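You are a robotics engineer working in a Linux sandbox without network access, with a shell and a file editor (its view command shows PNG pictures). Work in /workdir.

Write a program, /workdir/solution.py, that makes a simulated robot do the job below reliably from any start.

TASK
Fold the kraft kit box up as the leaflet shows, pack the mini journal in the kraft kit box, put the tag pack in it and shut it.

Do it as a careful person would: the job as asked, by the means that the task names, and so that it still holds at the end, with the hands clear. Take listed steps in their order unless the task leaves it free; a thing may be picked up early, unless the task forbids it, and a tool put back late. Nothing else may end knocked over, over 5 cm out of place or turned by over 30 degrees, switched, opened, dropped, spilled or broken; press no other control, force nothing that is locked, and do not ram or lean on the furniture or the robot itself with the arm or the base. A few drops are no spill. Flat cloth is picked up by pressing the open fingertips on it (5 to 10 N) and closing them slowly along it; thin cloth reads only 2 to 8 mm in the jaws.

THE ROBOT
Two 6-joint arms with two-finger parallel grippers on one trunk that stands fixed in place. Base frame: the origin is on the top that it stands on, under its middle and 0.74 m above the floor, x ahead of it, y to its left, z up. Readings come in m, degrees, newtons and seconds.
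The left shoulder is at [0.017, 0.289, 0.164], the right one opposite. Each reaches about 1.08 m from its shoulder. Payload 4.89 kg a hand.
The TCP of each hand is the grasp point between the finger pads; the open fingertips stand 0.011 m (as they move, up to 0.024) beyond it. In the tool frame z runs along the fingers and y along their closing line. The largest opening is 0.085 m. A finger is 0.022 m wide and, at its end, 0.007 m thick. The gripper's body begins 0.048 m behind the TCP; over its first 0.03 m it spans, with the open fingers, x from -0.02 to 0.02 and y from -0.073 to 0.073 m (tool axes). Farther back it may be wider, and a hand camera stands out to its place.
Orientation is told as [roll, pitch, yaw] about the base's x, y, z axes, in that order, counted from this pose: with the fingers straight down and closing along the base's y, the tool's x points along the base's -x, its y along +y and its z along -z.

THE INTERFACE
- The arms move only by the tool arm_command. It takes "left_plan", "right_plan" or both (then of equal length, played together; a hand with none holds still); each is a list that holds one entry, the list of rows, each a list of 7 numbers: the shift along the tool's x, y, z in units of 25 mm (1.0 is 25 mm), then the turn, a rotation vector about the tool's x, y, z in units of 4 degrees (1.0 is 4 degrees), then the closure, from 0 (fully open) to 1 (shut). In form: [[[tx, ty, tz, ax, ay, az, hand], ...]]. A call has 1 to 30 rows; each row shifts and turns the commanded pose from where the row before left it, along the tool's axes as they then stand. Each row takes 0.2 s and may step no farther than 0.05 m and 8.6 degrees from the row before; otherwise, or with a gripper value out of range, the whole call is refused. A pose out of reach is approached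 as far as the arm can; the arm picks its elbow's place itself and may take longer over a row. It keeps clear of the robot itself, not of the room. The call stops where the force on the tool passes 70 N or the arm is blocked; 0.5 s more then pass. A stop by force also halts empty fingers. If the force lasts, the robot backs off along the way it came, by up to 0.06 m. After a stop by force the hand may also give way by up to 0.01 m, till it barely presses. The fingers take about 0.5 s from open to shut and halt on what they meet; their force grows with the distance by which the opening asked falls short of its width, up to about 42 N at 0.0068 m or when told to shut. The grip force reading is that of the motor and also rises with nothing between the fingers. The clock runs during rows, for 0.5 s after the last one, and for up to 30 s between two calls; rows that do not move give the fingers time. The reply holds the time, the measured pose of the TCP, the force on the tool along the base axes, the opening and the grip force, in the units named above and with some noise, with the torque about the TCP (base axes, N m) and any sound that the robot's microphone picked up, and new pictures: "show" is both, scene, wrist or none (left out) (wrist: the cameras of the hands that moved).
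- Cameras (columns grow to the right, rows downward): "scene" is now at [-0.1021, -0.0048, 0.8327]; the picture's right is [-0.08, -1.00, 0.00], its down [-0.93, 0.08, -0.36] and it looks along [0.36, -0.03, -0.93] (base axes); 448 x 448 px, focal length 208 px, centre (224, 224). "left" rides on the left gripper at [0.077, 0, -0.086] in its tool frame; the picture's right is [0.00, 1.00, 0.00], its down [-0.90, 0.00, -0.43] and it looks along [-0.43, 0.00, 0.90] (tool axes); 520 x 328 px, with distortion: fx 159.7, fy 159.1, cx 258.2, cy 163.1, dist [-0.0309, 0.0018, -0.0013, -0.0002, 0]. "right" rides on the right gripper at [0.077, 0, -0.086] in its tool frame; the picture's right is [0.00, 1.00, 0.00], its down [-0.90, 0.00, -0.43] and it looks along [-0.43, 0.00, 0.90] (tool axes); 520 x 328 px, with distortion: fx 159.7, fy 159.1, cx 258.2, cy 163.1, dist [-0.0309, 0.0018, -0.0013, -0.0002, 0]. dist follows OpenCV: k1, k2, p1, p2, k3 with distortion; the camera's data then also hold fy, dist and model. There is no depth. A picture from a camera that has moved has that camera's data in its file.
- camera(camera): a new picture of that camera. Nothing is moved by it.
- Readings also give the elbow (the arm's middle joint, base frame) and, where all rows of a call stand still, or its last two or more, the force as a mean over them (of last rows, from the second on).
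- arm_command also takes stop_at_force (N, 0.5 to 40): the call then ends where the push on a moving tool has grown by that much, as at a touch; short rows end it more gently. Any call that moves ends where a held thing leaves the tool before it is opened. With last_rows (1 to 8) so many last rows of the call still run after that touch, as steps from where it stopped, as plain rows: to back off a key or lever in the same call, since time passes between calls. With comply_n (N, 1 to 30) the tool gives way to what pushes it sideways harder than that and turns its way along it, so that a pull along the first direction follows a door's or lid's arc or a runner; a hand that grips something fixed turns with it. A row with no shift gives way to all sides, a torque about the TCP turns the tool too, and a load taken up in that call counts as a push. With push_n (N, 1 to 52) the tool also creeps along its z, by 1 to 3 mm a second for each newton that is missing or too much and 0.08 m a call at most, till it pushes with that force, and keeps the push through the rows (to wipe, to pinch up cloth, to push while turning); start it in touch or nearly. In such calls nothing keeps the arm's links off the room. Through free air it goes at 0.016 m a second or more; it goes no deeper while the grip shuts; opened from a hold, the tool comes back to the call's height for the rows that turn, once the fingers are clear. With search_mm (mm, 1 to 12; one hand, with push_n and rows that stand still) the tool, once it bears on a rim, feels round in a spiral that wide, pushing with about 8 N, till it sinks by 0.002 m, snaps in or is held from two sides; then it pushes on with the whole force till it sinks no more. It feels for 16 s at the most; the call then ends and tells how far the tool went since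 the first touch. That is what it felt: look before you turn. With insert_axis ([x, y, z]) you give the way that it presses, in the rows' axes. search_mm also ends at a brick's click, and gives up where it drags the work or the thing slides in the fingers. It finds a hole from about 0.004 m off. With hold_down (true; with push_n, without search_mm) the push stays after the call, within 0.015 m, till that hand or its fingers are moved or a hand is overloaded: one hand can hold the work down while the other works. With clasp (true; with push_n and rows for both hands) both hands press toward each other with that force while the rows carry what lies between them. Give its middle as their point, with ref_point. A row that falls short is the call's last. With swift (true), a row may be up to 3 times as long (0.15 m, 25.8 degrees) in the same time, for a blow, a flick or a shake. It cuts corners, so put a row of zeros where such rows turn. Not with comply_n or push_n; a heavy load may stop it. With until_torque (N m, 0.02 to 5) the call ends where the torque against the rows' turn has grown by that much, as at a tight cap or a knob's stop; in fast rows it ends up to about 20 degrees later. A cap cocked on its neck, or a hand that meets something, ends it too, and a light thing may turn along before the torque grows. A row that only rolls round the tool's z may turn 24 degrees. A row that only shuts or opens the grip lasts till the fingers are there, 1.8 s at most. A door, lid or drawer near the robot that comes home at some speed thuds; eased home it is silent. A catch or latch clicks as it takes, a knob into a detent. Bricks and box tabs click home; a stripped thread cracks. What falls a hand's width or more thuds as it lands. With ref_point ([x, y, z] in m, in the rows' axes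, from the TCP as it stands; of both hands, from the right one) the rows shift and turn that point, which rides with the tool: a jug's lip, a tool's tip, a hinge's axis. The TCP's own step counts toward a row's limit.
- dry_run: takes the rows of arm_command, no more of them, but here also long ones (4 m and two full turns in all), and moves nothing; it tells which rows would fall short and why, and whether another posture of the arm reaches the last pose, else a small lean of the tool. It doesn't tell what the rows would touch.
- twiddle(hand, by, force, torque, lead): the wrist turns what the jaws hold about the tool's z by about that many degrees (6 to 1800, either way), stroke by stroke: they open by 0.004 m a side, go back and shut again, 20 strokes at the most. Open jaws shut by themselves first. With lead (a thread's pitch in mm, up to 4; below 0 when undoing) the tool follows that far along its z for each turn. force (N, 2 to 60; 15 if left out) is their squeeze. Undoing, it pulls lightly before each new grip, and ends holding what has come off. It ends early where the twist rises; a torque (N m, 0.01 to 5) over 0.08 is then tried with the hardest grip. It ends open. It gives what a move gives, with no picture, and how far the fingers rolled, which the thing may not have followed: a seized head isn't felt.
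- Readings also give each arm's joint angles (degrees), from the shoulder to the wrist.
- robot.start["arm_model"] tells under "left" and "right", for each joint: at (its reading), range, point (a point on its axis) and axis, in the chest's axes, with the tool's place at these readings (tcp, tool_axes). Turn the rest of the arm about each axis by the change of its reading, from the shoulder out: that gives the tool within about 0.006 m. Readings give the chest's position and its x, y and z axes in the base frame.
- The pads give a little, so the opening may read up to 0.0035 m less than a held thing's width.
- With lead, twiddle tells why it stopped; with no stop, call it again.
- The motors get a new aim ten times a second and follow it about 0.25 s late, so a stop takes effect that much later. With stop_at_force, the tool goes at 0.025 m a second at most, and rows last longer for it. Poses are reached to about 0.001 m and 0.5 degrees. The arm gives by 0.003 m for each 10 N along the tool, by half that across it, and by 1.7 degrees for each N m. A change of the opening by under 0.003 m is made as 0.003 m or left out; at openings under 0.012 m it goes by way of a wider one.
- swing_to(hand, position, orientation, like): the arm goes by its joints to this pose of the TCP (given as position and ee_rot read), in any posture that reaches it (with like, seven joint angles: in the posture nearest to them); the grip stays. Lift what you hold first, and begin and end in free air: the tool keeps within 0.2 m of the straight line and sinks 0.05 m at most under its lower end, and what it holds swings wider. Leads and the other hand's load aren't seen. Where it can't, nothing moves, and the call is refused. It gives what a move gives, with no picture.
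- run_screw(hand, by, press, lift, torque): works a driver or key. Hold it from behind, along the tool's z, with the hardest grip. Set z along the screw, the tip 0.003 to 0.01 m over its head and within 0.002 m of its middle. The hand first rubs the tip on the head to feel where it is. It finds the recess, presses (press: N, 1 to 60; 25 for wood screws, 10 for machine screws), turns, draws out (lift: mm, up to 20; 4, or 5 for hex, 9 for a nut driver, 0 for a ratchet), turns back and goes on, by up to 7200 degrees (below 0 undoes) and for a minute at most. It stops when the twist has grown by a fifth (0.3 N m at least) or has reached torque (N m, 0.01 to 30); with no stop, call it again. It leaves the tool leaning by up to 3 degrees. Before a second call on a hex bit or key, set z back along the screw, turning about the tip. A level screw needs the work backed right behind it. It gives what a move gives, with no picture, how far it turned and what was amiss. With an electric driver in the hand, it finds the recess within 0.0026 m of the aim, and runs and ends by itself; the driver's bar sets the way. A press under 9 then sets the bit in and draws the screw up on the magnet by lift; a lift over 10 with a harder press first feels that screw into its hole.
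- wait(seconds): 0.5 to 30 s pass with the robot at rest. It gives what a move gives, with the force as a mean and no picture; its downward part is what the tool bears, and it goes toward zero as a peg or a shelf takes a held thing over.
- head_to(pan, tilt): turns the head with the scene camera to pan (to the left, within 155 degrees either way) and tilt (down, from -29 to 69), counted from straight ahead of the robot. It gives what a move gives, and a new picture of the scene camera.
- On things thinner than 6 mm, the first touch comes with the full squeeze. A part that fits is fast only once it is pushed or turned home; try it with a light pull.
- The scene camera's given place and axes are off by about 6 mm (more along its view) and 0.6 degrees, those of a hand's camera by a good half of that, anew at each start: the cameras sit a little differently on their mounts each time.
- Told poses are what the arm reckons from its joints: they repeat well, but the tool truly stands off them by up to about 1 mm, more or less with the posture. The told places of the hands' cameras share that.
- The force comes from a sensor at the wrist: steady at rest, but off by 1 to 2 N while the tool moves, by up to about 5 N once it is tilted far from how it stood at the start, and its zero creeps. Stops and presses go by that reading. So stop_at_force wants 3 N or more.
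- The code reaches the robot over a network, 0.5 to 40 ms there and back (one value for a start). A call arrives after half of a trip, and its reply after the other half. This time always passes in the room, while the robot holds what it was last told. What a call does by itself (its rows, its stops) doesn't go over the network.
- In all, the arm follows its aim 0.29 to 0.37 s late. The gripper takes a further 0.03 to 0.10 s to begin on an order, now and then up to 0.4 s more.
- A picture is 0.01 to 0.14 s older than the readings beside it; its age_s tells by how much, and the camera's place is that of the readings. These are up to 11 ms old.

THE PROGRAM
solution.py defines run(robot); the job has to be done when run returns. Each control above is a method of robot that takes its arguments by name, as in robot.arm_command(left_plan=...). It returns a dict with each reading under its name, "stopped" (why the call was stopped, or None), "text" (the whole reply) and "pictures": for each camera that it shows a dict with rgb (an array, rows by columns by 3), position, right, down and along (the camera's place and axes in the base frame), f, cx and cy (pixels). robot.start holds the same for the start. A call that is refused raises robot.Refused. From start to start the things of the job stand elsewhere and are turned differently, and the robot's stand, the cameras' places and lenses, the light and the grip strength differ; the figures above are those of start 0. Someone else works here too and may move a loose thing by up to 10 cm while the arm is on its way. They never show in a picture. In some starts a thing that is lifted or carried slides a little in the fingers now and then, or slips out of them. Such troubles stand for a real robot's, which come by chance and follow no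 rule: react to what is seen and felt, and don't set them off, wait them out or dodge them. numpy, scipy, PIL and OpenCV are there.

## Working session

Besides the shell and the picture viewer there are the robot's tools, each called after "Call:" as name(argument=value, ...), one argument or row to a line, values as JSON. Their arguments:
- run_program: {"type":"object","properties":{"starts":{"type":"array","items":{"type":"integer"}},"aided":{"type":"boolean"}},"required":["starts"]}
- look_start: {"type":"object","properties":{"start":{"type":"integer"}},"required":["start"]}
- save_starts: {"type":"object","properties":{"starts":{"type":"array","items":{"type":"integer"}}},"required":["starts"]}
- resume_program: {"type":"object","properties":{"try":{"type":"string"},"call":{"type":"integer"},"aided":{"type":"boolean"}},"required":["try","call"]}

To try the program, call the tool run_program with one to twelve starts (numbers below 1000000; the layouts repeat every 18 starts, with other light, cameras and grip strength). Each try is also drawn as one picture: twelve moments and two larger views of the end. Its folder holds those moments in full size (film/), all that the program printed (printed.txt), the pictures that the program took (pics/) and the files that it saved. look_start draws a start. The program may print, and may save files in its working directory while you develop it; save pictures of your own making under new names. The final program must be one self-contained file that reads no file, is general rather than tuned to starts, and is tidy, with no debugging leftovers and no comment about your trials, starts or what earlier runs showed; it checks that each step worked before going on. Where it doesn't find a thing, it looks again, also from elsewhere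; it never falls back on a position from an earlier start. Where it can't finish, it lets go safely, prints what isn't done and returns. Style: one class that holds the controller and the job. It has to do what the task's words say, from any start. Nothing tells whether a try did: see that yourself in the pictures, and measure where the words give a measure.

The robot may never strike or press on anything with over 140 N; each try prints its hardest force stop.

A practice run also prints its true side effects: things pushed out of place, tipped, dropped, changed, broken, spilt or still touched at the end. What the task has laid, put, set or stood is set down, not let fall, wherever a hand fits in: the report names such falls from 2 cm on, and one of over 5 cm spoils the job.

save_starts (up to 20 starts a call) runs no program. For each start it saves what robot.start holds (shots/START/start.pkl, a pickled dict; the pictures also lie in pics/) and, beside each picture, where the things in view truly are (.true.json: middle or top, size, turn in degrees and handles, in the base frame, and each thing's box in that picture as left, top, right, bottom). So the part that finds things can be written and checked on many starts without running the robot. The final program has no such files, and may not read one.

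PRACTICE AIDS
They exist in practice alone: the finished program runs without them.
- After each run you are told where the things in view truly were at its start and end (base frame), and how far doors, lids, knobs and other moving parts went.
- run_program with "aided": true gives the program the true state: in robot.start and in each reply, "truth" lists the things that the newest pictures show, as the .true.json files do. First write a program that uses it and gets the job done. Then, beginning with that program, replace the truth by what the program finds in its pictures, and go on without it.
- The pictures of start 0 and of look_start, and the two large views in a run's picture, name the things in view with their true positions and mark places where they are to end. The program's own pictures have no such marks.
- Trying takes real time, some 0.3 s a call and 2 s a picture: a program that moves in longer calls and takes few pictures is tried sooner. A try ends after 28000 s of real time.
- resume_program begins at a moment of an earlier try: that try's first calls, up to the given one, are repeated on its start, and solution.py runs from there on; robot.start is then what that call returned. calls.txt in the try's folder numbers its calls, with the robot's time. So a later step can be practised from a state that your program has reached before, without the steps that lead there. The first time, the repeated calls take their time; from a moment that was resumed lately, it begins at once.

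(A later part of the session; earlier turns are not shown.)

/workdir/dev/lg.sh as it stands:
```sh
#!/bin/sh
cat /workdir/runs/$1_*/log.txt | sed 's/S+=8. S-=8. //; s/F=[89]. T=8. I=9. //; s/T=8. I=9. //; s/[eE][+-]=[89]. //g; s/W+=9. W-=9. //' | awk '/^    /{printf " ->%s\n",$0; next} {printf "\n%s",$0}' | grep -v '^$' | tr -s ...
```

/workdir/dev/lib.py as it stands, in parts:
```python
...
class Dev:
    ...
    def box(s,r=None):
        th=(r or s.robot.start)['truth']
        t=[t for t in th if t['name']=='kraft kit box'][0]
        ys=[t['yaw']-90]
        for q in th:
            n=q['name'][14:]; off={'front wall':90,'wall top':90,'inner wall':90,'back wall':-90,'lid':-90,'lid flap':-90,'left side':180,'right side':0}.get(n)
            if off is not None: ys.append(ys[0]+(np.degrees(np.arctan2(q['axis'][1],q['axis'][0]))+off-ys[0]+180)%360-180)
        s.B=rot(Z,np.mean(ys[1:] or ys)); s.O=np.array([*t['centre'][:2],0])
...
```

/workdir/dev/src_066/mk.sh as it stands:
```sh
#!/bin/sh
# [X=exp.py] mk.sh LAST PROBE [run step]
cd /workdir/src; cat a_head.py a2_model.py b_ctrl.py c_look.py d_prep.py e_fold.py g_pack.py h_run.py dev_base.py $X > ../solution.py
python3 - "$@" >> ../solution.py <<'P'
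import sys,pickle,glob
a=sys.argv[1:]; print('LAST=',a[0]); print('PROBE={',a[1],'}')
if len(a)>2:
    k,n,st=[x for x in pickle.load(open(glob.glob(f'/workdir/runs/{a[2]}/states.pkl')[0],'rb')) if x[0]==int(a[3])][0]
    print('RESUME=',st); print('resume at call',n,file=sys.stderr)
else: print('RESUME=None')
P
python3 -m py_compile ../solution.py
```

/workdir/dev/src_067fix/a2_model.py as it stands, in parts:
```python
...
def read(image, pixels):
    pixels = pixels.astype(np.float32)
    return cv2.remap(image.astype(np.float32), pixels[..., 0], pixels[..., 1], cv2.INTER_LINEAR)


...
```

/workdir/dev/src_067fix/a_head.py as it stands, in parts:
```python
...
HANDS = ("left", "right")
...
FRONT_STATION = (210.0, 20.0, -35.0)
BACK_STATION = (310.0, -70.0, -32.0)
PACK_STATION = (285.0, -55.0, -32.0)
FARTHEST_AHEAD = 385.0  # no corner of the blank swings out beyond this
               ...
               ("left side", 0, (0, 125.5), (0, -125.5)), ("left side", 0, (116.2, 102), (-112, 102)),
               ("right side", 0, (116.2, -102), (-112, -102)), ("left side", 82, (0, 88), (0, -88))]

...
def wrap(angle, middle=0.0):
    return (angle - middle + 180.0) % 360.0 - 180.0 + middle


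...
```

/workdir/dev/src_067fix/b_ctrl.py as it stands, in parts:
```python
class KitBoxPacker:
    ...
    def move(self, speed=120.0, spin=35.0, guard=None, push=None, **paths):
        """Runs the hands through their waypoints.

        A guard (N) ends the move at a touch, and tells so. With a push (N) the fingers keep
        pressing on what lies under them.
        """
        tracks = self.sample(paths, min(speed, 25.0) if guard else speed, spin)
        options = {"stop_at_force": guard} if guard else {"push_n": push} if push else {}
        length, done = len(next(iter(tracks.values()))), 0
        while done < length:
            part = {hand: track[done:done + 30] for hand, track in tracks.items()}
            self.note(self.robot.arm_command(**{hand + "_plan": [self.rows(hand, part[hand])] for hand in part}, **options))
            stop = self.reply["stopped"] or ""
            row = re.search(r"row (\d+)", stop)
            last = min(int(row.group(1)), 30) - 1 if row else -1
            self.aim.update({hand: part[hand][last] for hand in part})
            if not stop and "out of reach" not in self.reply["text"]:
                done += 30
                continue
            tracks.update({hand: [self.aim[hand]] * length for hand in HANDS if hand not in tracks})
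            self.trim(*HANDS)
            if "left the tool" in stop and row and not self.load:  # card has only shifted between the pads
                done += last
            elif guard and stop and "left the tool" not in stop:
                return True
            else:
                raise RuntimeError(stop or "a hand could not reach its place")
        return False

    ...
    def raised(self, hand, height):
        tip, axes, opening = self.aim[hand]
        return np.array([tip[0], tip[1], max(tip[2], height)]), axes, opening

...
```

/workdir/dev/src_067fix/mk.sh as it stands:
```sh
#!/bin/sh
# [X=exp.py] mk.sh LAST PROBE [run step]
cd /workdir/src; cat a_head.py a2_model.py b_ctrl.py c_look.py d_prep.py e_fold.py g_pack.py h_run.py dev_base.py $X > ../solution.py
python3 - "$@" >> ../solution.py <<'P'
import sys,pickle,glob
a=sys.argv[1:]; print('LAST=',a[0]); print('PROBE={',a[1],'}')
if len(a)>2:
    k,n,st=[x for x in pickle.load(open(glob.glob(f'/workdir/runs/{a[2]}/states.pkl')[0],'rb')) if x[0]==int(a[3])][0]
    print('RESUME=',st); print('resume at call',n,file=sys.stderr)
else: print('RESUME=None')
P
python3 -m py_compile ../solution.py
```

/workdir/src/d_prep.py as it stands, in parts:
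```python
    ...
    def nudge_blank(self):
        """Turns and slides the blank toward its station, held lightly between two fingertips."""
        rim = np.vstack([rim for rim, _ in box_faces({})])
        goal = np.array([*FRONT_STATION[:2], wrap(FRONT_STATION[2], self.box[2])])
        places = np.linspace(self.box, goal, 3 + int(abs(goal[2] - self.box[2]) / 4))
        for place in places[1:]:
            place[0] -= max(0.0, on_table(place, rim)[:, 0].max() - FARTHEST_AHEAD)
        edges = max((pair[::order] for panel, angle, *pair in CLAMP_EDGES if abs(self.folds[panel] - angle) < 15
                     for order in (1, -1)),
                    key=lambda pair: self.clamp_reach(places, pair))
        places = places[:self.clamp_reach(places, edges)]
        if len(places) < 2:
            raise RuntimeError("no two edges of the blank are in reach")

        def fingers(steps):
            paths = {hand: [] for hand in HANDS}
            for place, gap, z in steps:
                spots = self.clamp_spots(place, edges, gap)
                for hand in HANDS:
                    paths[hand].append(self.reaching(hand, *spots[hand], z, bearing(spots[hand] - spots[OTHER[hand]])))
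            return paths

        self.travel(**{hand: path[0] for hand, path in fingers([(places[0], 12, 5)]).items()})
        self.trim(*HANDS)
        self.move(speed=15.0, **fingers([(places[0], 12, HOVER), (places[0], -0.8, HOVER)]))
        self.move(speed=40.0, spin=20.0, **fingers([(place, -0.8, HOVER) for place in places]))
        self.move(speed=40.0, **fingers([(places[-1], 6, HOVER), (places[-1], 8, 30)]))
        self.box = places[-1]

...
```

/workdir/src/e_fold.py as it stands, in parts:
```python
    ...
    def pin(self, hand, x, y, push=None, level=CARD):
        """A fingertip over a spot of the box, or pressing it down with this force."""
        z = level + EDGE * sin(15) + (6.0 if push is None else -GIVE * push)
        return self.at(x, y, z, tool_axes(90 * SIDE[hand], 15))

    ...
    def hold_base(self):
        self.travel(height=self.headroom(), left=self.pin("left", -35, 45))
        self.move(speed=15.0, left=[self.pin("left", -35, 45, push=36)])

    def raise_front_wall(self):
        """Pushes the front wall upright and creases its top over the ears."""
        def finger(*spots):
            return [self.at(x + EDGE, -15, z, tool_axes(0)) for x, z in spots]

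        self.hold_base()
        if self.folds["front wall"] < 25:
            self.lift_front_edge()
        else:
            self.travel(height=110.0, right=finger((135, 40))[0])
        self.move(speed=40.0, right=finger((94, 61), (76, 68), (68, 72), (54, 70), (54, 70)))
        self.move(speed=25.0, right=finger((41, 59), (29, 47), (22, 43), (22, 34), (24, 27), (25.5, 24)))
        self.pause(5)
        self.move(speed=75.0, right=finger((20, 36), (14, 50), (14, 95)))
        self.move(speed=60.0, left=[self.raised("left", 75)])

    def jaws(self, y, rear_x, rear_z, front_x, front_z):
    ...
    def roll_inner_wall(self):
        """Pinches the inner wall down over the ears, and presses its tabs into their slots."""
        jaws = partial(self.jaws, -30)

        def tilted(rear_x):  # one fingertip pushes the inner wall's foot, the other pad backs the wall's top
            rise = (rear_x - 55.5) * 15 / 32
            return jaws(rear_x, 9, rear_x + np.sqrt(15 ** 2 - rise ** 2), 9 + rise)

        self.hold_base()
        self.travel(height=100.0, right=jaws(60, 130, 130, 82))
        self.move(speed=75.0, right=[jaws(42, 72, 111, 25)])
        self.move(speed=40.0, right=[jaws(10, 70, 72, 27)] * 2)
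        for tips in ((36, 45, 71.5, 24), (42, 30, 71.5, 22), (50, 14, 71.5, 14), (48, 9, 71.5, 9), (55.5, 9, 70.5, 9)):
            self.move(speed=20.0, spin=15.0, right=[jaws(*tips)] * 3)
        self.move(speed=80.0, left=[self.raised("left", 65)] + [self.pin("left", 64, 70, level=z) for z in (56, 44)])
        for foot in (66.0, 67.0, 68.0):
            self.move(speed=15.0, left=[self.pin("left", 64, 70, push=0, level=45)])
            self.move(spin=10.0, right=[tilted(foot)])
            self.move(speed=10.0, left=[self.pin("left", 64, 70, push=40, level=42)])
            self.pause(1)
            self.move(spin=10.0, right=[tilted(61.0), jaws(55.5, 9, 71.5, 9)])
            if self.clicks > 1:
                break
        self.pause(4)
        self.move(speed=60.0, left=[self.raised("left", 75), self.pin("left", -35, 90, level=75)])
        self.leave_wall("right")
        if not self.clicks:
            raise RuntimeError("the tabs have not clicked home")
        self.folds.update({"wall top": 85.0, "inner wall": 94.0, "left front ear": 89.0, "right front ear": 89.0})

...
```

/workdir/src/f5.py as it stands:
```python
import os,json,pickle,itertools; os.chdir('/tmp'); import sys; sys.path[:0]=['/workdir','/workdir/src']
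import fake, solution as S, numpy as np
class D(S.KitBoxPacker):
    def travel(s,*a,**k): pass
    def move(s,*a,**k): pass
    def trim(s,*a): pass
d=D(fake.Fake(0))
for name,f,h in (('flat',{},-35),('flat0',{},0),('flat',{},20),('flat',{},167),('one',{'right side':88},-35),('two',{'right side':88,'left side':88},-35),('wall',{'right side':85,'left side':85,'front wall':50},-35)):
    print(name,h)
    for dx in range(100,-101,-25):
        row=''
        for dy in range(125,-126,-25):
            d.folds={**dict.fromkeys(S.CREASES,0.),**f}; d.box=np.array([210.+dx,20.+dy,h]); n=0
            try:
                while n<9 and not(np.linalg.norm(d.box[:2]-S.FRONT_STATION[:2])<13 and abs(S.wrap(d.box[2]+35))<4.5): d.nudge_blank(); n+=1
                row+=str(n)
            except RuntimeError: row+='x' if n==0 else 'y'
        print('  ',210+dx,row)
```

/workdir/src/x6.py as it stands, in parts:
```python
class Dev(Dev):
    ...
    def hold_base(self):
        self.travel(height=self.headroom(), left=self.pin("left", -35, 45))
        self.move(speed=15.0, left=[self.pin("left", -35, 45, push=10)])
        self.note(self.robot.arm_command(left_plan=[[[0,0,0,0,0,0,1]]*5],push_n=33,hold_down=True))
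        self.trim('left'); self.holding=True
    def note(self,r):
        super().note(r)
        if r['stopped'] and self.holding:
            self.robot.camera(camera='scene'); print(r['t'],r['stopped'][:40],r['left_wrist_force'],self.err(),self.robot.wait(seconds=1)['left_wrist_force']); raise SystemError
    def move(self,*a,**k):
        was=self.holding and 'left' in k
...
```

```bash
cd /workdir/src; python3 - <<'P'
import re
def sub(f,a,b):
    s=open(f).read(); assert s.count(a)==1,(f,a,s.count(a)); open(f,'w').write(s.replace(a,b))
sub('b_ctrl.py','{"push_n": push} if push else {}','{"push_n": push, "hold_down": True} if push else {}')
sub('b_ctrl.py','''            tracks.update({hand: [self.aim[hand]] * length for hand in HANDS if hand not in tracks})
''','')
sub('b_ctrl.py','''With a push (N) the fingers keep
        pressing on what lies under them.''','''With a push (N) the fingers keep
        pressing on what lies under them, till they are moved again.''')
sub('e_fold.py','''        self.move(speed=15.0, left=[self.pin("left", -35, 45, push=36)])
''','''        self.move(speed=15.0, left=[self.pin("left", -35, 45, push=10)])
        self.move(push=33.0, left=[self.aim["left"]] * 5)
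        self.trim("left")

    def release_base(self):
        self.move(speed=70.0, left=[self.raised("left", 75)])
        self.trim("left")
''')
sub('e_fold.py','''(14, 95)))
        self.move(speed=60.0, left=[self.raised("left", 75)])
''','''(14, 95)))
        self.release_base()
''')
sub('e_fold.py','''        self.move(speed=80.0, left=[self.raised("left", 65)] + [self.pin("left", 64, 70, level=z) for z in (56, 44)])
''','''        self.release_base()
        self.move(speed=80.0, left=[self.pin("left", 64, 70, level=z) for z in (56, 44)])
''')
sub('a_head.py','PACK_STATION = (285.0, -55.0, -32.0)','PACK_STATION = (277.0, -58.0, -25.0)')
sub('a_head.py','''("right side", 0, (116.2, -102), (-112, -102)), ("left side", 82, (0, 88), (0, -88))]''','''("right side", 0, (116.2, -102), (-112, -102)), ("left side", 82, (0, 88), (0, -88)),
               ("left side", 82, (50, 88), (50, -88))]''')
P
sh mk.sh 18 ""; cat > f6.py <<'P'
src=open('/workdir/src/f5.py').read(); exec(src[:src.index('for name,f,h')])
for p in ((210,70,167),(160,60,167),(160,20,167),(160,-42,167),(160,60,-170),(160,-60,-170),(160,0,140)):
    d.folds=dict.fromkeys(S.CREASES,0.); d.box=np.array(p,float); o=[p]
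    try:
        while len(o)<9 and not(np.linalg.norm(d.box[:2]-S.FRONT_STATION[:2])<13 and abs(S.wrap(d.box[2]+35))<4.5): d.nudge_blank(); o.append(tuple(np.round(d.box).astype(int).tolist()))
    except RuntimeError: o.append('x')
    print(o)
P
python3 f6.py;python3 f5.py | awk '{a[(NR-1)%10]=a[(NR-1)%10] sprintf("%-19s",$0)} END{for(i=0;i<10;i++)print a[i]}'
```

```text
[(210, 70, 167), (117, 58, 206), 'x']
[(160, 60, 167), (121, 49, 209), (145, 41, 240), (210, 20, 325)]
[(160, 20, 167), (163, 20, 233), (210, 20, 325)]
[(160, -42, 167), (179, -13, 240), (210, 20, 325)]
[(160, 60, -170), (117, 55, -155), 'x']
[(160, -60, -170), (180, -28, -116), (210, 20, -35)]
[(160, 0, 140), (188, 11, 43), (210, 20, -35)]
flat -35           flat0 0            flat 20            flat 167           one -35            two -35            wall -35           
   310 11111111111    310 11111111111    310 11111111111    310 yyyy2222222    310 11111111111    310 11111111111    310 11111111111 
   285 11111111111    285 11111111111    285 11111111111    285 yyyy2222222    285 11111111111    285 11111111111    285 11111111111 
   260 11111111111    260 11111111111    260 11111111111    260 yyyy2222222    260 11111111111    260 11111111111    260 11111111111 
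   235 11111111111    235 11111111111    235 11111111111    235 yyyy2222222    235 11111111111    235 11111111111    235 11111111111 
   210 11111011111    210 11111111111    210 11111111111    210 yyyy2222222    210 11111011111    210 11111011111    210 11111011111 
   185 11111111111    185 11111111111    185 11111111111    185 yyyy2222222    185 11111111111    185 1111111111x    185 1111111111x 
   160 11111111111    160 11111111111    160 x1111111111    160 yyyy2222222    160 11111111111    160 1111111111x    160 x111111111x 
   135 1111111111x    135 11111111111    135 xx111111111    135 yyyy2222222    135 1111111111x    135 1111111111x    135 xx11111111x 
   110 111111111xx    110 11111111111    110 xxx11111111    110 yyyy2222222    110 111111111xx    110 1111111111x    110 xxxx111111x 
```

```bash
cd /workdir/src; python3 - <<'P'
def sub(f,a,b):
    s=open(f).read(); assert s.count(a)==1,(f,a,s.count(a)); open(f,'w').write(s.replace(a,b))
sub('d_prep.py','''        for place in places[1:]:
''','''        places[5:, 1] = goal[1]  # a long turn is made midway between the arms
        for place in places[1:]:
''')
P
sh mk.sh 18 ""; python3 f6.py;python3 f5.py | awk '{a[(NR-1)%10]=a[(NR-1)%10] sprintf("%-19s",$0)} END{for(i=0;i<10;i++)print a[i]}'; python3 f1.py 0 0 1 2 3 4 5 6 7 8 9 10 11 12 13 14 15 16 17 | tr '\n' ' ' | sed 's/  */ /g; s/ t=[0-9]* /\n/g'
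```

```text
[(210, 70, 167), (134, 20, 217), (142, 20, 229), (210, 20, 325)]
[(160, 60, 167), (134, 20, 217), (142, 20, 229), (210, 20, 325)]
[(160, 20, 167), (163, 20, 233), (210, 20, 325)]
[(160, -42, 167), (163, 20, 233), (210, 20, 325)]
[(160, 60, -170), (134, 20, -143), (141, 20, -132), (210, 20, -35)]
[(160, -60, -170), (134, 20, -143), (141, 20, -132), (210, 20, -35)]
[(160, 0, 140), (188, 20, 43), (210, 20, -35)]
flat -35           flat0 0            flat 20            flat 167           one -35            two -35            wall -35           
   310 11111111111    310 11111111111    310 11111111111    310 33332222333    310 11111111111    310 11111111111    310 11111111111 
   285 11111111111    285 11111111111    285 11111111111    285 33332222333    285 11111111111    285 11111111111    285 11111111111 
   260 11111111111    260 11111111111    260 11111111111    260 33332222333    260 11111111111    260 11111111111    260 11111111111 
   235 11111111111    235 11111111111    235 11111111111    235 33332222333    235 11111111111    235 11111111111    235 11111111111 
   210 11111011111    210 11111111111    210 11111111111    210 33332222333    210 11111011111    210 11111011111    210 11111011111 
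   185 11111111111    185 11111111111    185 11111111111    185 33332222333    185 11111111111    185 1111111111x    185 1111111111x 
   160 11111111111    160 11111111111    160 x1111111111    160 33332222333    160 11111111111    160 1111111111x    160 x111111111x 
   135 1111111111x    135 11111111111    135 xx111111111    135 33332222333    135 1111111111x    135 1111111111x    135 xx11111111x 
   110 111111111xx    110 11111111111    110 xxx11111111    110 33332222333    110 111111111xx    110 1111111111x    110 xxxx111111x 
0 nudge [210. 20. -35.] park.drag foot=3(r)
1 nudge [210. 20. -35.]
2 nudge [210. 20. -35.]
3 nudge [210. 20. -35.]
4 nudge [210. 20. -35.] park.drag foot=1(r)
5 nudge [210. 20. -35.]
6 nudge [210. 20. -35.]
7 nudge [210. 20. -35.]
8 nudge [210. 20. -35.] park.drag foot=5(l)
9 nudge [210. 20. -35.]
10 nudge [210. 20. -35.]
11 nudge [210. 20. -35.]
12 nudge [210. 20. -35.] park.drag foot=5(l)
13 nudge [163. 20. 232.] nudge [210. 20. 325.]
14 nudge [210. 20. -35.] park.drag foot=5(l)
15 nudge [210. 20. -35.] park.drag foot=2(l)
16 nudge [210. 20. -35.] park.drag foot=8(r)
17 nudge [210. 20. -35.]
```

```bash
cd /workdir/src; sh mk.sh 18 ""; python3 f1.py 18 0 13
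```

```text
0
   nudge [210.  20. -35.]
   park.drag foot=3(r)
   shut mast=14(rw1)
  t=813
13
   nudge [163.  20. 232.]
   nudge [210.  20. 325.]
   shut mast=14(rw1)
  t=846
```

Call:
run_program(
  starts=[218,211,302,310],
  aided=true,
)

```text
start 218: the program ran to its end; ended at 752 s after 314 calls; force stops 0; side effects: none; picture: runs/080_start218/film.png
truly, at the start (base frame, m): kraft kit box middle [0.195, 0.011, 0.002], turned 102.0 degrees; mini journal middle [0.194, -0.279, 0.009], turned 28.0 degrees; kraft kit box inside top [0.194, 0.011, 0.003], turned 102.0 degrees; tag pack middle [0.209, 0.187, 0.008], turned -54.0 degrees; kraft kit box inner wall middle [0.326, 0.04, 0.002], turned to 0.0 degrees (shut 90.0, open 0.0); kraft kit box wall top middle [0.305, 0.035, 0.002], turned to -0.0 degrees (shut 90.0, open 0.0); kraft kit box right front ear middle [0.261, 0.134, 0.002], turned to 0.0 degrees (shut 90.0, open 0.0); kraft kit box front wall middle [0.282, 0.03, 0.002], turned to -0.0 degrees (shut 90.0, open 0.0); kraft kit box left front ear middle [0.306, -0.073, 0.002], turned to 0.0 degrees (shut 90.0, open 0.0); kraft kit box right side middle [0.173, 0.115, 0.002], turned to 0.0 degrees (shut 90.0, open 0.0)
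truly, at the end (base frame, m): kraft kit box middle [0.257, -0.074, 0.002], turned 66.0 degrees; mini journal middle [0.303, -0.274, 0.009], turned 8.0 degrees; kraft kit box inside top [0.256, -0.073, 0.003], turned 66.0 degrees; tag pack middle [0.304, 0.274, 0.008], turned -28.0 degrees; kraft kit box inner wall middle [0.324, -0.104, 0.043], turned to 72.0 degrees (shut 90.0, open 0.0); kraft kit box wall top middle [0.341, -0.112, 0.036], turned to 43.6 degrees (shut 90.0, open 0.0); kraft kit box right front ear middle [0.345, -0.044, 0.022], turned to 85.2 degrees (shut 90.0, open 0.0); kraft kit box front wall middle [0.331, -0.107, 0.017], turned to 52.4 degrees (shut 90.0, open 0.0); kraft kit box right side middle [0.293, 0.006, 0.021], turned to 87.8 degrees (shut 90.0, open 0.0); kraft kit box left side middle [0.221, -0.153, 0.021], turned to 88.3 degrees (shut 90.0, open 0.0); kraft kit box right back ear middle [0.223, 0.013, 0.022], turned to 86.8 degrees (shut 90.0, open 0.0); kraft kit box left back ear middle [0.169, -0.105, 0.022], turned to 85.8 degrees (shut 90.0, open 0.0); kraft kit box back wall middle [0.181, -0.039, 0.014], turned to 41.2 degrees (shut 90.0, open 0.0); kraft kit box right lid wing middle [0.164, 0.057, 0.082], turned to 97.1 degrees (shut 90.0, open 0.0); kraft kit box lid middle [0.123, -0.013, 0.069], turned to -0.3 degrees (shut 90.0, open 0.0); kraft kit box left lid wing middle [0.097, -0.089, 0.082], turned to 96.2 degrees (shut 90.0, open 0.0)
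truly, parts that move: kraft kit box inner wall turns from 90 (shut) to 0 (open) degrees: 0 at the start, 0 to 136.8 on the way, 72 at the end; kraft kit box wall top turns from 90 (shut) to 0 (open) degrees: -0 at the start, -0 to 98.5 on the way, 43.6 at the end; kraft kit box right front ear turns from 90 (shut) to 0 (open) degrees: 0 at the start, -45.5 to 146.8 on the way, 85.2 at the end; kraft kit box front wall turns from 90 (shut) to 0 (open) degrees: -0 at the start, -0 to 90.7 on the way, 52.4 at the end; kraft kit box left front ear turns from 90 (shut) to 0 (open) degrees: 0 at the start, -48.7 to 146.1 on the way, 85.6 at the end; kraft kit box right side turns from 90 (shut) to 0 (open) degrees: 0 at the start, 0 to 150.7 on the way, 87.8 at the end; kraft kit box left side turns from 90 (shut) to 0 (open) degrees: 0 at the start, 0 to 151.5 on the way, 88.3 at the end; kraft kit box left back ear turns from 90 (shut) to 0 (open) degrees: 0 at the start, -48.6 to 148.8 on the way, 85.8 at the end
Trying to fold the lid's flap in: the box is not to be seen.
Trying to fold the lid's flap in: a hand met something on its way down.
Trying to fold the lid's flap in: a hand met something on its way down.
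Trying to fold the lid's flap in: a hand met something on its way down.

start 211: the program ran to its end; ended at 853 s after 390 calls; force stops 0; side effects: none; picture: runs/080_start211/film.png
truly, at the start (base frame, m): kraft kit box middle [0.16, -0.04, 0.002], turned -104.0 degrees; mini journal middle [0.093, 0.245, 0.009], turned -176.0 degrees; kraft kit box inside top [0.162, -0.04, 0.003], turned -104.0 degrees; tag pack middle [0.095, -0.228, 0.008], turned -135.0 degrees; kit box leaflet middle [0.511, 0.06, 0.133], turned -78.0 degrees; kraft kit box left lid wing middle [0.352, 0.013, 0.002], turned to 0.0 degrees (shut 90.0, open 0.0); kraft kit box lid flap middle [0.404, -0.099, 0.002], turned to 0.0 degrees (shut 90.0, open 0.0); kraft kit box left back ear middle [0.27, 0.042, 0.002], turned to 0.0 degrees (shut 90.0, open 0.0); kraft kit box lid middle [0.327, -0.08, 0.002], turned to 0.0 degrees (shut 90.0, open 0.0)
truly, at the end (base frame, m): kraft kit box inside top [0.275, -0.057, 0.003], turned 64.0 degrees; kraft kit box left lid wing middle [0.237, -0.128, 0.024], turned to 96.8 degrees (shut 90.0, open 0.0); kraft kit box right lid wing middle [0.306, 0.017, 0.024], turned to 95.1 degrees (shut 90.0, open 0.0); kraft kit box left side middle [0.239, -0.136, 0.021], turned to 89.3 degrees (shut 90.0, open 0.0); kraft kit box right side middle [0.314, 0.021, 0.021], turned to 89.3 degrees (shut 90.0, open 0.0); kraft kit box lid middle [0.27, -0.055, 0.039], turned to 94.8 degrees (shut 90.0, open 0.0); kraft kit box wall top middle [0.336, -0.086, 0.04], turned to 91.5 degrees (shut 90.0, open 0.0); kraft kit box inner wall middle [0.333, -0.085, 0.021], turned to 89.2 degrees (shut 90.0, open 0.0); kraft kit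 box back wall middle [0.213, -0.027, 0.021], turned to 86.9 degrees (shut 90.0, open 0.0); kraft kit box front wall middle [0.339, -0.088, 0.021], turned to 89.3 degrees (shut 90.0, open 0.0); kit box leaflet middle [0.511, 0.06, 0.133], turned -78.0 degrees
truly, parts that move: kraft kit box left lid wing turns from 90 (shut) to 0 (open) degrees: 0 at the start, 0 to 165.9 on the way, 96.8 at the end; kraft kit box lid flap turns from 90 (shut) to 0 (open) degrees: 0 at the start, -1.5 to 100.7 on the way, 82.6 at the end; kraft kit box left back ear turns from 90 (shut) to 0 (open) degrees: 0 at the start, -45.5 to 147.9 on the way, 89.2 at the end; kraft kit box lid turns from 90 (shut) to 0 (open) degrees: 0 at the start, -0.2 to 94.8 on the way, 94.8 at the end; kraft kit box right back ear turns from 90 (shut) to 0 (open) degrees: 0 at the start, -51.1 to 152.5 on the way, 89.2 at the end; kraft kit box right lid wing turns from 90 (shut) to 0 (open) degrees: 0 at the start, -0.1 to 163.1 on the way, 95.1 at the end; kraft kit box back wall turns from 90 (shut) to 0 (open) degrees: -0 at the start, -0.5 to 90.7 on the way, 86.9 at the end; kraft kit box left side turns from 90 (shut) to 0 (open) degrees: 0 at the start, 0 to 150.7 on the way, 89.3 at the end

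start 302: the program ran to its end; ended at 842 s after 393 calls; force stops 0; side effects: none; picture: runs/080_start302/film.png
truly, at the start (base frame, m): kraft kit box middle [0.177, 0.122, 0.002], turned 69.0 degrees; mini journal middle [0.155, -0.162, 0.009], turned -60.0 degrees; kraft kit box inside top [0.175, 0.122, 0.003], turned 69.0 degrees; tag pack middle [0.179, 0.311, 0.008], turned -112.0 degrees; kraft kit box inner wall middle [0.302, 0.074, 0.002], turned to 0.0 degrees (shut 90.0, open 0.0); pink t-shirt middle [0.162, 0.775, 0.023], its own corners (two of the hem, then the upper outer ends) [[0.107, 0.823, 0.035], [0.258, 0.825, 0.002], [0.176, 0.679, 0.001], [0.088, 0.806, 0.027]], the middle of its top edge [0.096, 0.82, 0.002], 25% lying open; kraft kit box wall top middle [0.281, 0.082, 0.002], turned to -0.0 degrees (shut 90.0, open 0.0); kraft kit box right front ear middle [0.298, 0.189, 0.002], turned to 0.0 degrees (shut 90.0, open 0.0); kraft kit box front wall middle [0.26, 0.09, 0.002], turned to -0.0 degrees (shut 90.0, open 0.0); kraft kit box left front ear middle [0.223, -0.009, 0.002], turned to 0.0 degrees (shut 90.0, open 0.0); kraft kit box right side middle [0.215, 0.221, 0.002], turned to 0.0 degrees (shut 90.0, open 0.0); kraft kit box left side middle [0.139, 0.022, 0.002], turned to 0.0 degrees (shut 90.0, open 0.0)
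truly, at the end (base frame, m): kraft kit box inside top [0.278, -0.058, 0.003], turned 65.0 degrees; kraft kit box left lid wing middle [0.241, -0.13, 0.025], turned to 95.8 degrees (shut 90.0, open 0.0); kraft kit box right lid wing middle [0.31, 0.016, 0.025], turned to 96.7 degrees (shut 90.0, open 0.0); kraft kit box left side middle [0.242, -0.137, 0.021], turned to 89.6 degrees (shut 90.0, open 0.0); kraft kit box right side middle [0.317, 0.019, 0.021], turned to 89.5 degrees (shut 90.0, open 0.0); kraft kit box lid middle [0.273, -0.056, 0.039], turned to 94.0 degrees (shut 90.0, open 0.0); kraft kit box wall top middle [0.339, -0.087, 0.04], turned to 91.4 degrees (shut 90.0, open 0.0); kraft kit box inner wall middle [0.336, -0.086, 0.021], turned to 89.2 degrees (shut 90.0, open 0.0); kraft kit box back wall middle [0.216, -0.029, 0.021], turned to 86.8 degrees (shut 90.0, open 0.0); kraft kit box front wall middle [0.342, -0.089, 0.021], turned to 89.3 degrees (shut 90.0, open 0.0)
truly, parts that move: kraft kit box inner wall turns from 90 (shut) to 0 (open) degrees: 0 at the start, 0 to 105.5 on the way, 89.2 at the end; kraft kit box wall top turns from 90 (shut) to 0 (open) degrees: -0 at the start, -0 to 98.5 on the way, 91.4 at the end; kraft kit box right front ear turns from 90 (shut) to 0 (open) degrees: 0 at the start, -44.9 to 146.4 on the way, 89.5 at the end; kraft kit box front wall turns from 90 (shut) to 0 (open) degrees: -0 at the start, -0 to 90.7 on the way, 89.3 at the end; kraft kit box left front ear turns from 90 (shut) to 0 (open) degrees: 0 at the start, -54.9 to 147.1 on the way, 89.5 at the end; kraft kit box right side turns from 90 (shut) to 0 (open) degrees: 0 at the start, 0 to 150.5 on the way, 89.5 at the end; kraft kit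 box left side turns from 90 (shut) to 0 (open) degrees: 0 at the start, 0 to 153.2 on the way, 89.6 at the end; kraft kit box back wall turns from 90 (shut) to 0 (open) degrees: -0 at the start, -1.2 to 90.7 on the way, 86.8 at the end
Trying to find the things and make room for the folding: a hand could not reach its place.

start 310: the program ran to its end; ended at 910 s after 418 calls; force stops 0; side effects: none; picture: runs/080_start310/film.png
truly, at the start (base frame, m): kraft kit box middle [0.199, -0.034, 0.002], turned 126.0 degrees; mini journal middle [0.116, -0.285, 0.009], turned -95.0 degrees; kraft kit box inside top [0.198, -0.035, 0.003], turned 126.0 degrees; tag pack middle [0.19, 0.202, 0.008], turned 126.0 degrees; kraft kit box inner wall middle [0.307, 0.045, 0.002], turned to 0.0 degrees (shut 90.0, open 0.0); kraft kit box wall top middle [0.289, 0.032, 0.002], turned to 0.0 degrees (shut 90.0, open 0.0); kraft kit box left front ear middle [0.334, -0.066, 0.002], turned to -0.0 degrees (shut 90.0, open 0.0); kraft kit box front wall middle [0.271, 0.018, 0.002], turned to -0.0 degrees (shut 90.0, open 0.0); kraft kit box right front ear middle [0.209, 0.105, 0.002], turned to 0.0 degrees (shut 90.0, open 0.0); kraft kit box left side middle [0.262, -0.12, 0.002], turned to 0.0 degrees (shut 90.0, open 0.0)
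truly, at the end (base frame, m): kraft kit box inside top [0.276, -0.061, 0.003], turned 66.0 degrees; kraft kit box left lid wing middle [0.24, -0.133, 0.025], turned to 95.4 degrees (shut 90.0, open 0.0); kraft kit box right lid wing middle [0.307, 0.014, 0.025], turned to 94.7 degrees (shut 90.0, open 0.0); kraft kit box left side middle [0.242, -0.14, 0.021], turned to 89.1 degrees (shut 90.0, open 0.0); kraft kit box right side middle [0.313, 0.018, 0.021], turned to 89.1 degrees (shut 90.0, open 0.0); kraft kit box lid middle [0.271, -0.058, 0.04], turned to 93.8 degrees (shut 90.0, open 0.0); kraft kit box wall top middle [0.338, -0.089, 0.041], turned to 91.1 degrees (shut 90.0, open 0.0); kraft kit box inner wall middle [0.335, -0.087, 0.021], turned to 89.6 degrees (shut 90.0, open 0.0); kraft kit box front wall middle [0.341, -0.09, 0.021], turned to 89.3 degrees (shut 90.0, open 0.0); kraft kit box back wall middle [0.214, -0.032, 0.021], turned to 86.8 degrees (shut 90.0, open 0.0)
truly, parts that move: kraft kit box inner wall turns from 90 (shut) to 0 (open) degrees: 0 at the start, -0.1 to 108.5 on the way, 89.6 at the end; kraft kit box wall top turns from 90 (shut) to 0 (open) degrees: 0 at the start, -0.1 to 98.5 on the way, 91.1 at the end; kraft kit box left front ear turns from 90 (shut) to 0 (open) degrees: -0 at the start, -49.4 to 146.7 on the way, 89.5 at the end; kraft kit box front wall turns from 90 (shut) to 0 (open) degrees: -0 at the start, -0 to 90.8 on the way, 89.3 at the end; kraft kit box right front ear turns from 90 (shut) to 0 (open) degrees: 0 at the start, -50.4 to 147.3 on the way, 89.5 at the end; kraft kit box left side turns from 90 (shut) to 0 (open) degrees: 0 at the start, 0 to 151.7 on the way, 89.1 at the end; kraft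 kit box left back ear turns from 90 (shut) to 0 (open) degrees: 0 at the start, -49.3 to 150.4 on the way, 89.2 at the end; kraft kit box back wall turns from 90 (shut) to 0 (open) degrees: -0 at the start, -0.7 to 90.7 on the way, 86.8 at the end
Trying to lock the inner wall: the tabs have not clicked home.
```

```bash
cd /workdir; ./lg.sh 080 | sed 's/inbox@[124][0-9] [^t]*true\[[^]]*\]//g'
```

```text
== 080_start211
 [0] min[95 241 -85] tag[102 -229 -46]err[7 -1 -1] fb 0.60 [163 -42 167] err[-3.5 1.6 -0.1] min[285 273 -45]err[-6 -1 -1] min[303 275 -39]err[-6 -0 -1] tag[294 -290 84]err[-2 5 0] fb 0.66 [164 16 -128] err[-0.7 3.8 0.1] fb 0.68 [208 15 -35] err[3.6 -1.4 -0.2] cal[-0.9 -0.2 -0.4] [1] S-87 E--21 e--21 [2] S+88 E+-25 e+-25 [3] S-80 E-85 [4] S+80 E+85 [5] S+88 S-88 [6] LEFT row 6 (right hand): t raise_front_wall:843 [-3 4 31] F52 T57 I14 [7] LEFT row 3 (right hand): t roll_inner_wall:865 [-3 6 32] click2 mv[1 2 -4] F89 T90 I90 [8] e-86 [9] e+88 [10] T85 I94 [11] T82 I97 W-98 [12] W+96 [13] T79 I100 [14] min[312 289 -28]  B44 P56 inbox@3 [-4 -33 0] 0.69 true[-3 -33 12 0]  [15] tag[295 -296 83]  inbox@3 [-3 38 0] 0.83 true[-3 37 11 0]   [16] inbox@3 [-4 -34 0] 0.70 true[-4 -35 12 0]   inbox@3 [-3 38 0] 0.83 true[-3 37 11 0]   [17] LEFT row 5 (right hand): t shut:1057 [-3 2 0] B87 L94 P85 [18] T92 I89
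  DONE S+89 S-89 E+90 E-90 F89 T92 I89 e+89 e-89 B87 L95 W+95 W-97 P83
== 080_start218
 [0] min[193 -281 -63] tag[210 187 36] fb 0.85 [195 13 12] err[-0.1 1.6 0.2] min[302 -275 -82] tag[304 273 62] fb 0.70 [209 22 -35] err[-2.0 1.3 0.1] cal[-0.5 -0.0 -0.2] [1] S-88 E--23 e--23 [2] S+87 E+-21 e+-21 [3] S-80 E-84 [4] S+80 E+85 [5] S+88 S-88 [6] LEFT row 6 (right hand): t raise_front_wall:843 [-3 8 34] F52 T57 I14 [7] LEFT row 3 (right hand): t roll_inner_wall:865 [-2 6 34] click2 F89 T84 I95 [8] e-86 [9] e+87 [10] T79 I100 [11] T75 I104 W-96 [12] T72 I106 W+97 [13] ? err[-22.6 22.5 -0.2] F53 T44 I72 B43
  FAIL RuntimeError('the box is not to be seen')
 
  !! take_wall.descend 726s |R [65.9 0.5 40.1] F[-0 1 2] w30.0 stopped in row 9 (right hand): the force on the tool changed by as much as was asked; the commanded pose now lies on the row's line, as far along as the tool got
 
  FAIL RuntimeError('a hand met something on its way down')
 
  !! take_wall.descend 737s |R [65.1 0.2 41.0] F[-0 0 4] w30.0 stopped in row 9 (right hand): the force on the tool changed by as much as was asked; the commanded pose now lies on the row's line, as far along as the tool got
 
  FAIL RuntimeError('a hand met something on its way down')
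 
  !! take_wall.descend 748s |R [64.8 -0.0 41.7] F[-0 1 3] w30.0 stopped in row 8 (right hand): the force on the tool changed by as much as was asked; the commanded pose now lies on the row's line, as far along as the tool got
 
  FAIL RuntimeError('a hand met something on its way down')
 
  GAVE UP
== 080_start302
 [0] min[157 -164 30] tag[178 310 -23] fb 0.76 [176 122 -21] err[-0.7 -0.2 0.4] min[307 -269 -8] tag[162 394 -24]
  !! drag.travel 52s |L [-97.0 248.5 81.4] left hand out of reach, approached as far as the arm can: row 9 (row 9: the arm would meet the robot's body; short by 0.014 m and 3.0 degrees)
 
  FAIL RuntimeError('a hand could not reach its place')
  min[310 -276 -11]err[5 -4 -2] tag[161 388 -23] fb 0.79 [176 122 -21] err[-0.8 -0.4 0.4] tag[305 330 -27] fb 0.67 [209 20 -35] err[-0.8 -0.1 0.1] cal[-0.4 1.0 -0.0] [1] S-89 E--27 e--27 [2] S+87 E+-20 e+-20 [3] S-81 E-85 [4] S+80 E+84 [5] S+88 S-89 [6] LEFT row 10 (right hand):  raise_front_wall:840 [-2 6 34] LEFT row 6 (right hand): t raise_front_wall:843 [-2 4 33] F52 T57 I16 [7] LEFT row 7 (right hand): t roll_inner_wall:865 [-3 8 32] LEFT row 8 (right hand): t roll_inner_wall:865 [-2 7 31] click2 F89 T95 I84 [8] e-86 [9] e+89 [10] T93 I86 [11] W-96 [12] T89 I90 W+97 [13] [14] min[306 -270 -9]  B45 P56 inbox@3 [-6 -33 0] 0.71 true[-6 -33 12 0]  [15] tag[305 327 -27] tag[304 276 -37]  inbox@3 [-3 39 0] 0.82 true[-4 36 11 0]   [16] inbox@3 [-6 -34 0] 0.71 true[-6 -34 12 0]   inbox@3 [-3 39 0] 0.82 true[-4 36 11 0]   [17] B87 L94 P85 [18]
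  DONE S+90 S-90 E+90 E-90 F89 T91 I89 e+89 e-89 B87 L94 W+97 W-96 P83
== 080_start310
 [0] min[115 -284 -5] tag[188 205 36] fb 0.67 [196 -33 36] err[-2.0 2.7 0.2] min[307 -278 -42] tag[310 274 64] fb 0.75 [213 17 -35] err[-3.8 -0.1 0.1] cal[-0.3 0.6 -0.0] [1] S-88 E--24 e--24 [2] 0.60 S+88 E+-24 e+-24 [3] S-80 E-85 [4] S+80 E+84 [5] S+88 S-88 [6] LEFT row 10 (right hand):  raise_front_wall:841 [-4 7 34] LEFT row 6 (right hand): t raise_front_wall:843 [-3 5 33] F52 T57 I16 [7] LEFT row 7 (right hand): t roll_inner_wall:865 [-3 8 33] LEFT row 7 (right hand): t roll_inner_wall:865 [-3 7 33] mv[-1 4 -4] I60 min[306 -276 -42] tag[308 272 64]
  FAIL RuntimeError('the tabs have not clicked home')
  click2 F89 T92 I87 [8] e-87 [9] e+90 [10] [11] T87 I92 W-96 [12] W+95 [13] [14] min[306 -276 -42]  B44 P56 inbox@3 [-4 -33 0] 0.69 true[-4 -34 12 1]  [15] tag[308 272 64]  inbox@3 [-3 38 0] 0.82 true[-4 38 11 1]   [16] inbox@3 [-4 -33 0] 0.67 true[-5 -34 12 -0]  inbox@3 [-3 38 0] 0.82 true[-4 38 11 1]   [17] B87 L94 P86 [18] T91
  DONE S+89 S-89 E+90 E-90 F89 T91 I90 e+89 e-89 B87 L94 W+95 W-95 P84
```

```bash
cd /workdir; for r in 080_start310 080_start218 070_start221; do echo == $r; awk '/^## \[7\]/,/^## \[8\]/' runs/$r/moves.txt | grep -v "look_at_box\|let_go\|find_item" | cut -c1-150 | head -26; done
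```

```text
== 080_start310
## [7] call 136 lock the inner wall
hold_base.travel 298s |L [-35.0 45.4 55.2]
hold_base.descend 300s |L [-34.0 45.3 10.9] e[1.0 0.3 -0.9]
hold_base 302s |L [-33.9 45.4 5.2] e[1.1 0.4 2.4] F[-3 -0 11]
hold_base 303s |L [-33.7 45.3 4.8] e[1.3 0.3 1.9] F[-7 6 29]
roll_inner_wall.travel 306s |lF[-8 6 33] |R [95.1 -30.2 106.3] F[-0 2 -0]
roll_inner_wall 308s |lF[-7 5 34] |R [76.6 -30.3 48.9] F[-0 3 0]
roll_inner_wall 310s |lF[-7 5 33] |R [41.4 -30.3 49.0] F[4 2 0] w75.6
##  LEFT row 7 (right hand): t roll_inner_wall:865 [-3 8 33]
roll_inner_wall 313s |lF[-7 5 33] |R [54.2 -30.0 34.4] F[1 2 1] w40.8
##  LEFT row 7 (right hand): t roll_inner_wall:865 [-3 7 33]
roll_inner_wall 317s |lF[-6 4 33] |R [57.2 -29.9 27.6] e[0.4 0.1 1.6] F[2 1 4] w30.4
roll_inner_wall 319s |lF[-6 4 33] |R [61.2 -29.6 16.9] e[0.4 0.4 2.9] F[1 -1 8] w22.4
roll_inner_wall 320s |lF[-6 4 33] |R [60.7 -29.4 11.8] e[1.0 0.6 2.8] F[2 1 8] w22.8
roll_inner_wall 322s |lF[-6 4 33] |R [62.2 -29.3 12.0] e[-0.8 0.7 3.0] F[-3 0 9] w20.8
release_base 324s |L [-33.9 43.2 63.8] e[-0.8 -1.5 -11.2] |rF[-2 1 8]
roll_inner_wall 326s |L [63.9 70.5 53.3] |rF[-2 -1 10]
roll_inner_wall 328s |L [64.1 70.1 48.2] |rF[-1 1 6]
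roll_inner_wall 330s |R [70.0 -29.4 15.9] e[-3.0 0.6 4.4] F[-2 -4 13] w26.8
roll_inner_wall 333s |L [63.0 70.8 37.7] e[-1.0 0.8 4.9] F[-9 2 15] |rF[1 -3 12]
roll_inner_wall 337s |lF[-5 2 14] |R [66.8 -28.6 15.6] e[3.3 1.4 6.6] F[11 -2 18] w19.6
roll_inner_wall 338s |L [64.6 70.0 47.5] |rF[6 -0 16]
roll_inner_wall 341s |R [70.9 -28.5 18.1] e[-3.1 1.5 6.4] F[-6 -1 15] w26.4
roll_inner_wall 344s |L [63.4 70.2 37.8] e[-0.6 0.2 5.0] F[-8 -1 15] |rF[-5 -1 16]
roll_inner_wall 348s |lF[-4 -1 14] |R [66.7 -28.1 15.4] e[3.2 1.9 6.4] F[8 0 18] w19.6
roll_inner_wall 350s |L [63.9 70.3 48.4] |rF[5 1 16]
== 080_start218
## [7] call 134 lock the inner wall
hold_base.travel 284s |L [-33.9 44.7 54.5] e[1.1 -0.3 -0.5] F[0 2 0]
hold_base.descend 287s |L [-35.0 45.2 11.8]
hold_base 288s |L [-34.8 45.1 5.2] e[0.2 0.1 2.4] F[-3 1 10]
hold_base 290s |L [-34.6 45.0 4.8] e[0.4 -0.0 1.9] F[-6 7 28]
roll_inner_wall.travel 292s |lF[-6 5 31] |R [94.9 -30.7 105.4] F[1 1 2]
roll_inner_wall 294s |lF[-6 5 32] |R [76.3 -30.6 49.0] F[1 0 2]
roll_inner_wall 296s |lF[-6 5 31] |R [41.7 -30.6 48.4] F[5 0 3] w75.6
roll_inner_wall 298s |lF[-6 4 32] |R [58.9 -30.5 35.7] e[5.2 -0.5 1.2] F[13 -3 4] w48.0
roll_inner_wall 300s |lF[-7 4 32] |R [58.3 -30.6 29.6] e[1.5 -0.6 3.6] F[4 -3 8] w45.1
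roll_inner_wall 303s |lF[-5 4 32] |R [59.7 -30.2 12.6] e[-1.1 -0.2 -1.4] F[-5 1 4] w26.9
roll_inner_wall 305s |lF[-4 5 33] |R [60.6 -30.3 9.2] F[3 0 0] w24.7
##  LEFT row 3 (right hand): t roll_inner_wall:865 [-2 6 34]
roll_inner_wall 307s |lF[-5 3 34] |R [63.8 -31.6 7.5] e[0.8 -1.6 -1.5] F[5 -4 -2] w15.6
release_base 309s |L [-35.6 43.3 64.0] e[-2.0 -0.7 -11.0]
roll_inner_wall 311s |L [64.0 70.3 53.0]
roll_inner_wall 312s |L [64.5 69.4 48.4] F[0 2 2]
roll_inner_wall 315s |R [72.1 -29.5 11.5] F[-2 1 -1] w18.0
roll_inner_wall 317s |L [64.7 69.7 45.5] e[0.7 -0.3 12.6] F[-7 0 35]
##  !! roll_inner_wall 322s |lF[-2 -2 31] |R [62.9 -29.9 9.2] w15.6 heard: click, click
roll_inner_wall 329s |L [-34.6 89.7 83.7] F[0 2 0]
leave_wall.grip 331s |R [63.0 -30.0 8.9] w29.5
leave_wall 333s |R [62.7 -30.2 74.6] w29.5
##  look 0.82 F88 moved [0 3 -2] err[-1.0 0.3 0.1] F89 T84 I95
## [8] call 162 fold the right back ear in
== 070_start221
## [7] call 133 lock the inner wall
hold_base.travel 284s |L [-36.1 44.6 54.6] e[-1.1 -0.4 -0.4]
hold_base.descend 286s |L [-34.6 45.3 11.1]
hold_base 288s |L [-34.8 45.2 4.4] e[0.2 0.2 9.4] F[-8 -1 32]
roll_inner_wall.travel 290s |lF[-8 -1 32] |R [95.4 -30.0 105.7] F[1 0 2]
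roll_inner_wall 292s |lF[-7 -0 32] |R [76.3 -29.7 48.6] F[1 0 2]
roll_inner_wall 294s |lF[-7 -1 32] |R [41.6 -30.0 48.7] F[5 -1 3] w76.0
roll_inner_wall 296s |lF[-8 -0 32] |R [58.9 -30.5 36.4] e[5.1 -0.5 1.9] F[13 -5 6] w47.9
roll_inner_wall 298s |lF[-8 0 32] |R [58.0 -30.1 30.4] e[1.3 -0.1 4.4] F[5 -3 9] w44.6
roll_inner_wall 300s |lF[-8 0 32] |R [61.0 -29.4 15.9] e[0.3 0.6 1.9] F[3 0 5] w21.2
roll_inner_wall 302s |lF[-8 0 32] |R [59.8 -29.7 9.6] F[2 -0 4] w24.1
roll_inner_wall 304s |lF[-7 0 32] |R [62.9 -29.6 9.8] F[1 -0 4] w18.4
roll_inner_wall 308s |L [64.2 70.4 52.0]
roll_inner_wall 308s |L [64.1 70.5 47.2]
roll_inner_wall 312s |R [72.4 -29.6 12.0] F[-1 -2 4] w17.6
##  !! roll_inner_wall 314s |L [64.8 70.5 43.9] e[0.8 0.5 11.1] F[-8 -1 33] heard: click, click
roll_inner_wall 318s |lF[-3 -1 30] |R [63.3 -29.8 8.5] w15.5
roll_inner_wall 326s |L [-34.8 90.2 82.9]
leave_wall.grip 328s |R [63.4 -29.8 9.2] w30.2
leave_wall 329s |R [62.8 -30.1 73.6] w30.2
##  look 0.81 F87 moved [0 3 -3] err[-1.4 -0.4 0.0] F89 T92 I87
## [8] call 158 fold the right back ear in
```

```bash
cd /workdir; awk '/^## \[10\]/,/FAIL/' runs/080_start218/moves.txt | grep -v "look_at_box\|let_go\|find_item\|travel" | cut -c1-130
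```

```text
## [10] call 195 fold the back wall up
take_wall.descend 411s |R [65.4 -54.4 21.8] w29.5
take_wall.grip 413s |R [65.4 -54.2 21.2] w9.6
raise_back_wall.descend 417s |L [-167.1 140.4 35.6] F[2 3 1]
raise_back_wall 420s |R [75.0 -54.3 21.0] e[0.1 0.7 -1.1] w9.6
raise_back_wall 422s |L [-167.4 100.0 35.4] F[1 3 1]
raise_back_wall 425s |R [65.8 -54.6 22.2] F[1 -1 2] w10.8
raise_back_wall 428s |L [-67.5 100.8 81.6] F[-1 4 1]
raise_back_wall 437s |L [-166.7 150.4 35.2] F[2 3 1]
leave_wall.grip 439s |R [65.8 -54.9 21.1] w30.0
leave_wall 441s |R [65.6 -77.3 82.3] w30.0
##  look 0.68 B46 moved [-1 0 0] err[-1.1 0.4 -0.1] T79 I100
## [11] call 212 fold the lid's right wing in
take_wall.descend 451s |R [65.8 -54.4 22.5] w29.5
take_wall.grip 453s |R [66.0 -54.3 22.6] w9.6
stand_lid 460s |L [-40.4 45.4 144.8] w60.5
stand_lid 461s |L [-69.5 45.3 143.6] F[-2 1 1] w2.9
leave_wall.grip 463s |R [65.9 -54.3 22.4] w30.5
leave_wall 464s |R [65.9 -76.6 83.6] w30.5
fold_wing 469s |R [-93.0 -107.9 130.3]
fold_wing 478s |R [-51.4 -58.5 130.5] e[1.6 -0.5 0.5] F[3 -1 0]
fold_wing 488s |R [-42.4 -124.0 140.6]
take_wall.descend 494s |R [66.1 -55.0 21.9] w30.0
take_wall.grip 496s |R [66.4 -55.0 22.0] w9.6
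fold_wing 497s |L [-40.4 45.3 144.5] F[-1 0 2] w60.7
fold_wing 500s |L [-191.6 45.9 112.6] w60.5
leave_wall.grip 502s |R [66.2 -55.3 21.8] w30.5
leave_wall 504s |R [66.0 -78.0 83.5] w30.5
##  look 0.70 W-102 B46 moved [-0 -0 -0] err[-1.3 0.3 -0.1] T75 I104 W-96
## [12] call 236 fold the lid's left wing in
take_wall.descend 514s |L [65.6 54.2 21.8] F[0 2 1] w30.5
take_wall.grip 516s |L [65.7 53.9 22.1] F[0 2 1] w9.6
stand_lid 522s |R [-39.5 -45.5 143.5] w60.0
stand_lid 524s |R [-68.6 -44.8 143.6] w3.1
leave_wall.grip 526s |L [65.7 54.1 21.6] w30.0
leave_wall 527s |L [65.4 77.3 82.9] w30.0
fold_wing 532s |L [-93.5 108.4 129.5]
fold_wing 541s |L [-52.0 58.4 129.8] F[2 3 0]
fold_wing 551s |L [-42.5 124.4 139.2]
take_wall.descend 557s |L [66.3 54.6 21.6] w30.0
take_wall.grip 559s |L [66.7 54.7 22.0] e[1.2 -0.3 0.0] F[1 2 0] w9.1
fold_wing 560s |R [-39.9 -45.7 143.6] w60.0
fold_wing 563s |R [-191.3 -44.5 112.8] w60.0
leave_wall.grip 565s |L [66.5 54.8 21.7] F[-0 2 1] w30.5
leave_wall 566s |L [66.4 77.1 83.1] w30.5
##  look 0.72 W+98 B46 moved [-1 -1 0] err[-1.2 0.8 -0.3] T72 I106 W+97
## [13] call 260 fold the lid's flap in
take_wall.descend 577s |R [65.7 -55.0 22.2] w30.0
take_wall.grip 579s |R [65.9 -54.9 22.6] w9.1
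stand_lid 585s |L [-40.7 43.7 174.8] e[-0.2 -1.3 -1.2] w60.5
stand_lid 587s |L [-69.5 44.0 174.5] e[-0.5 -1.0 -1.5] w2.9
fold_flap 592s |L [-180.3 43.3 124.4] e[-1.7 -1.7 -1.2] F[-3 1 6] w2.9
fold_flap 598s |L [-185.2 43.4 125.5] e[0.3 -1.6 -1.4] F[-1 1 2] w2.9
fold_flap.grip 599s |L [-185.1 43.4 125.7] e[0.4 -1.6 -1.2] w25.9
fold_flap 601s |L [-174.4 43.5 178.8] e[-0.3 -1.5 -1.9] w25.9
slide_box 602s |R [66.1 -55.6 22.6] w9.1
leave_wall.grip 604s |R [65.9 -55.8 22.8] w30.5
leave_wall 606s |R [66.4 -77.2 84.3] e[0.9 0.0 1.2] w30.7
##  look P0 B46 moved [0 0 0] err[-22.6 22.5 -0.2] F53 T44 I72 B43
## FAIL RuntimeError('the box is not to be seen')
```

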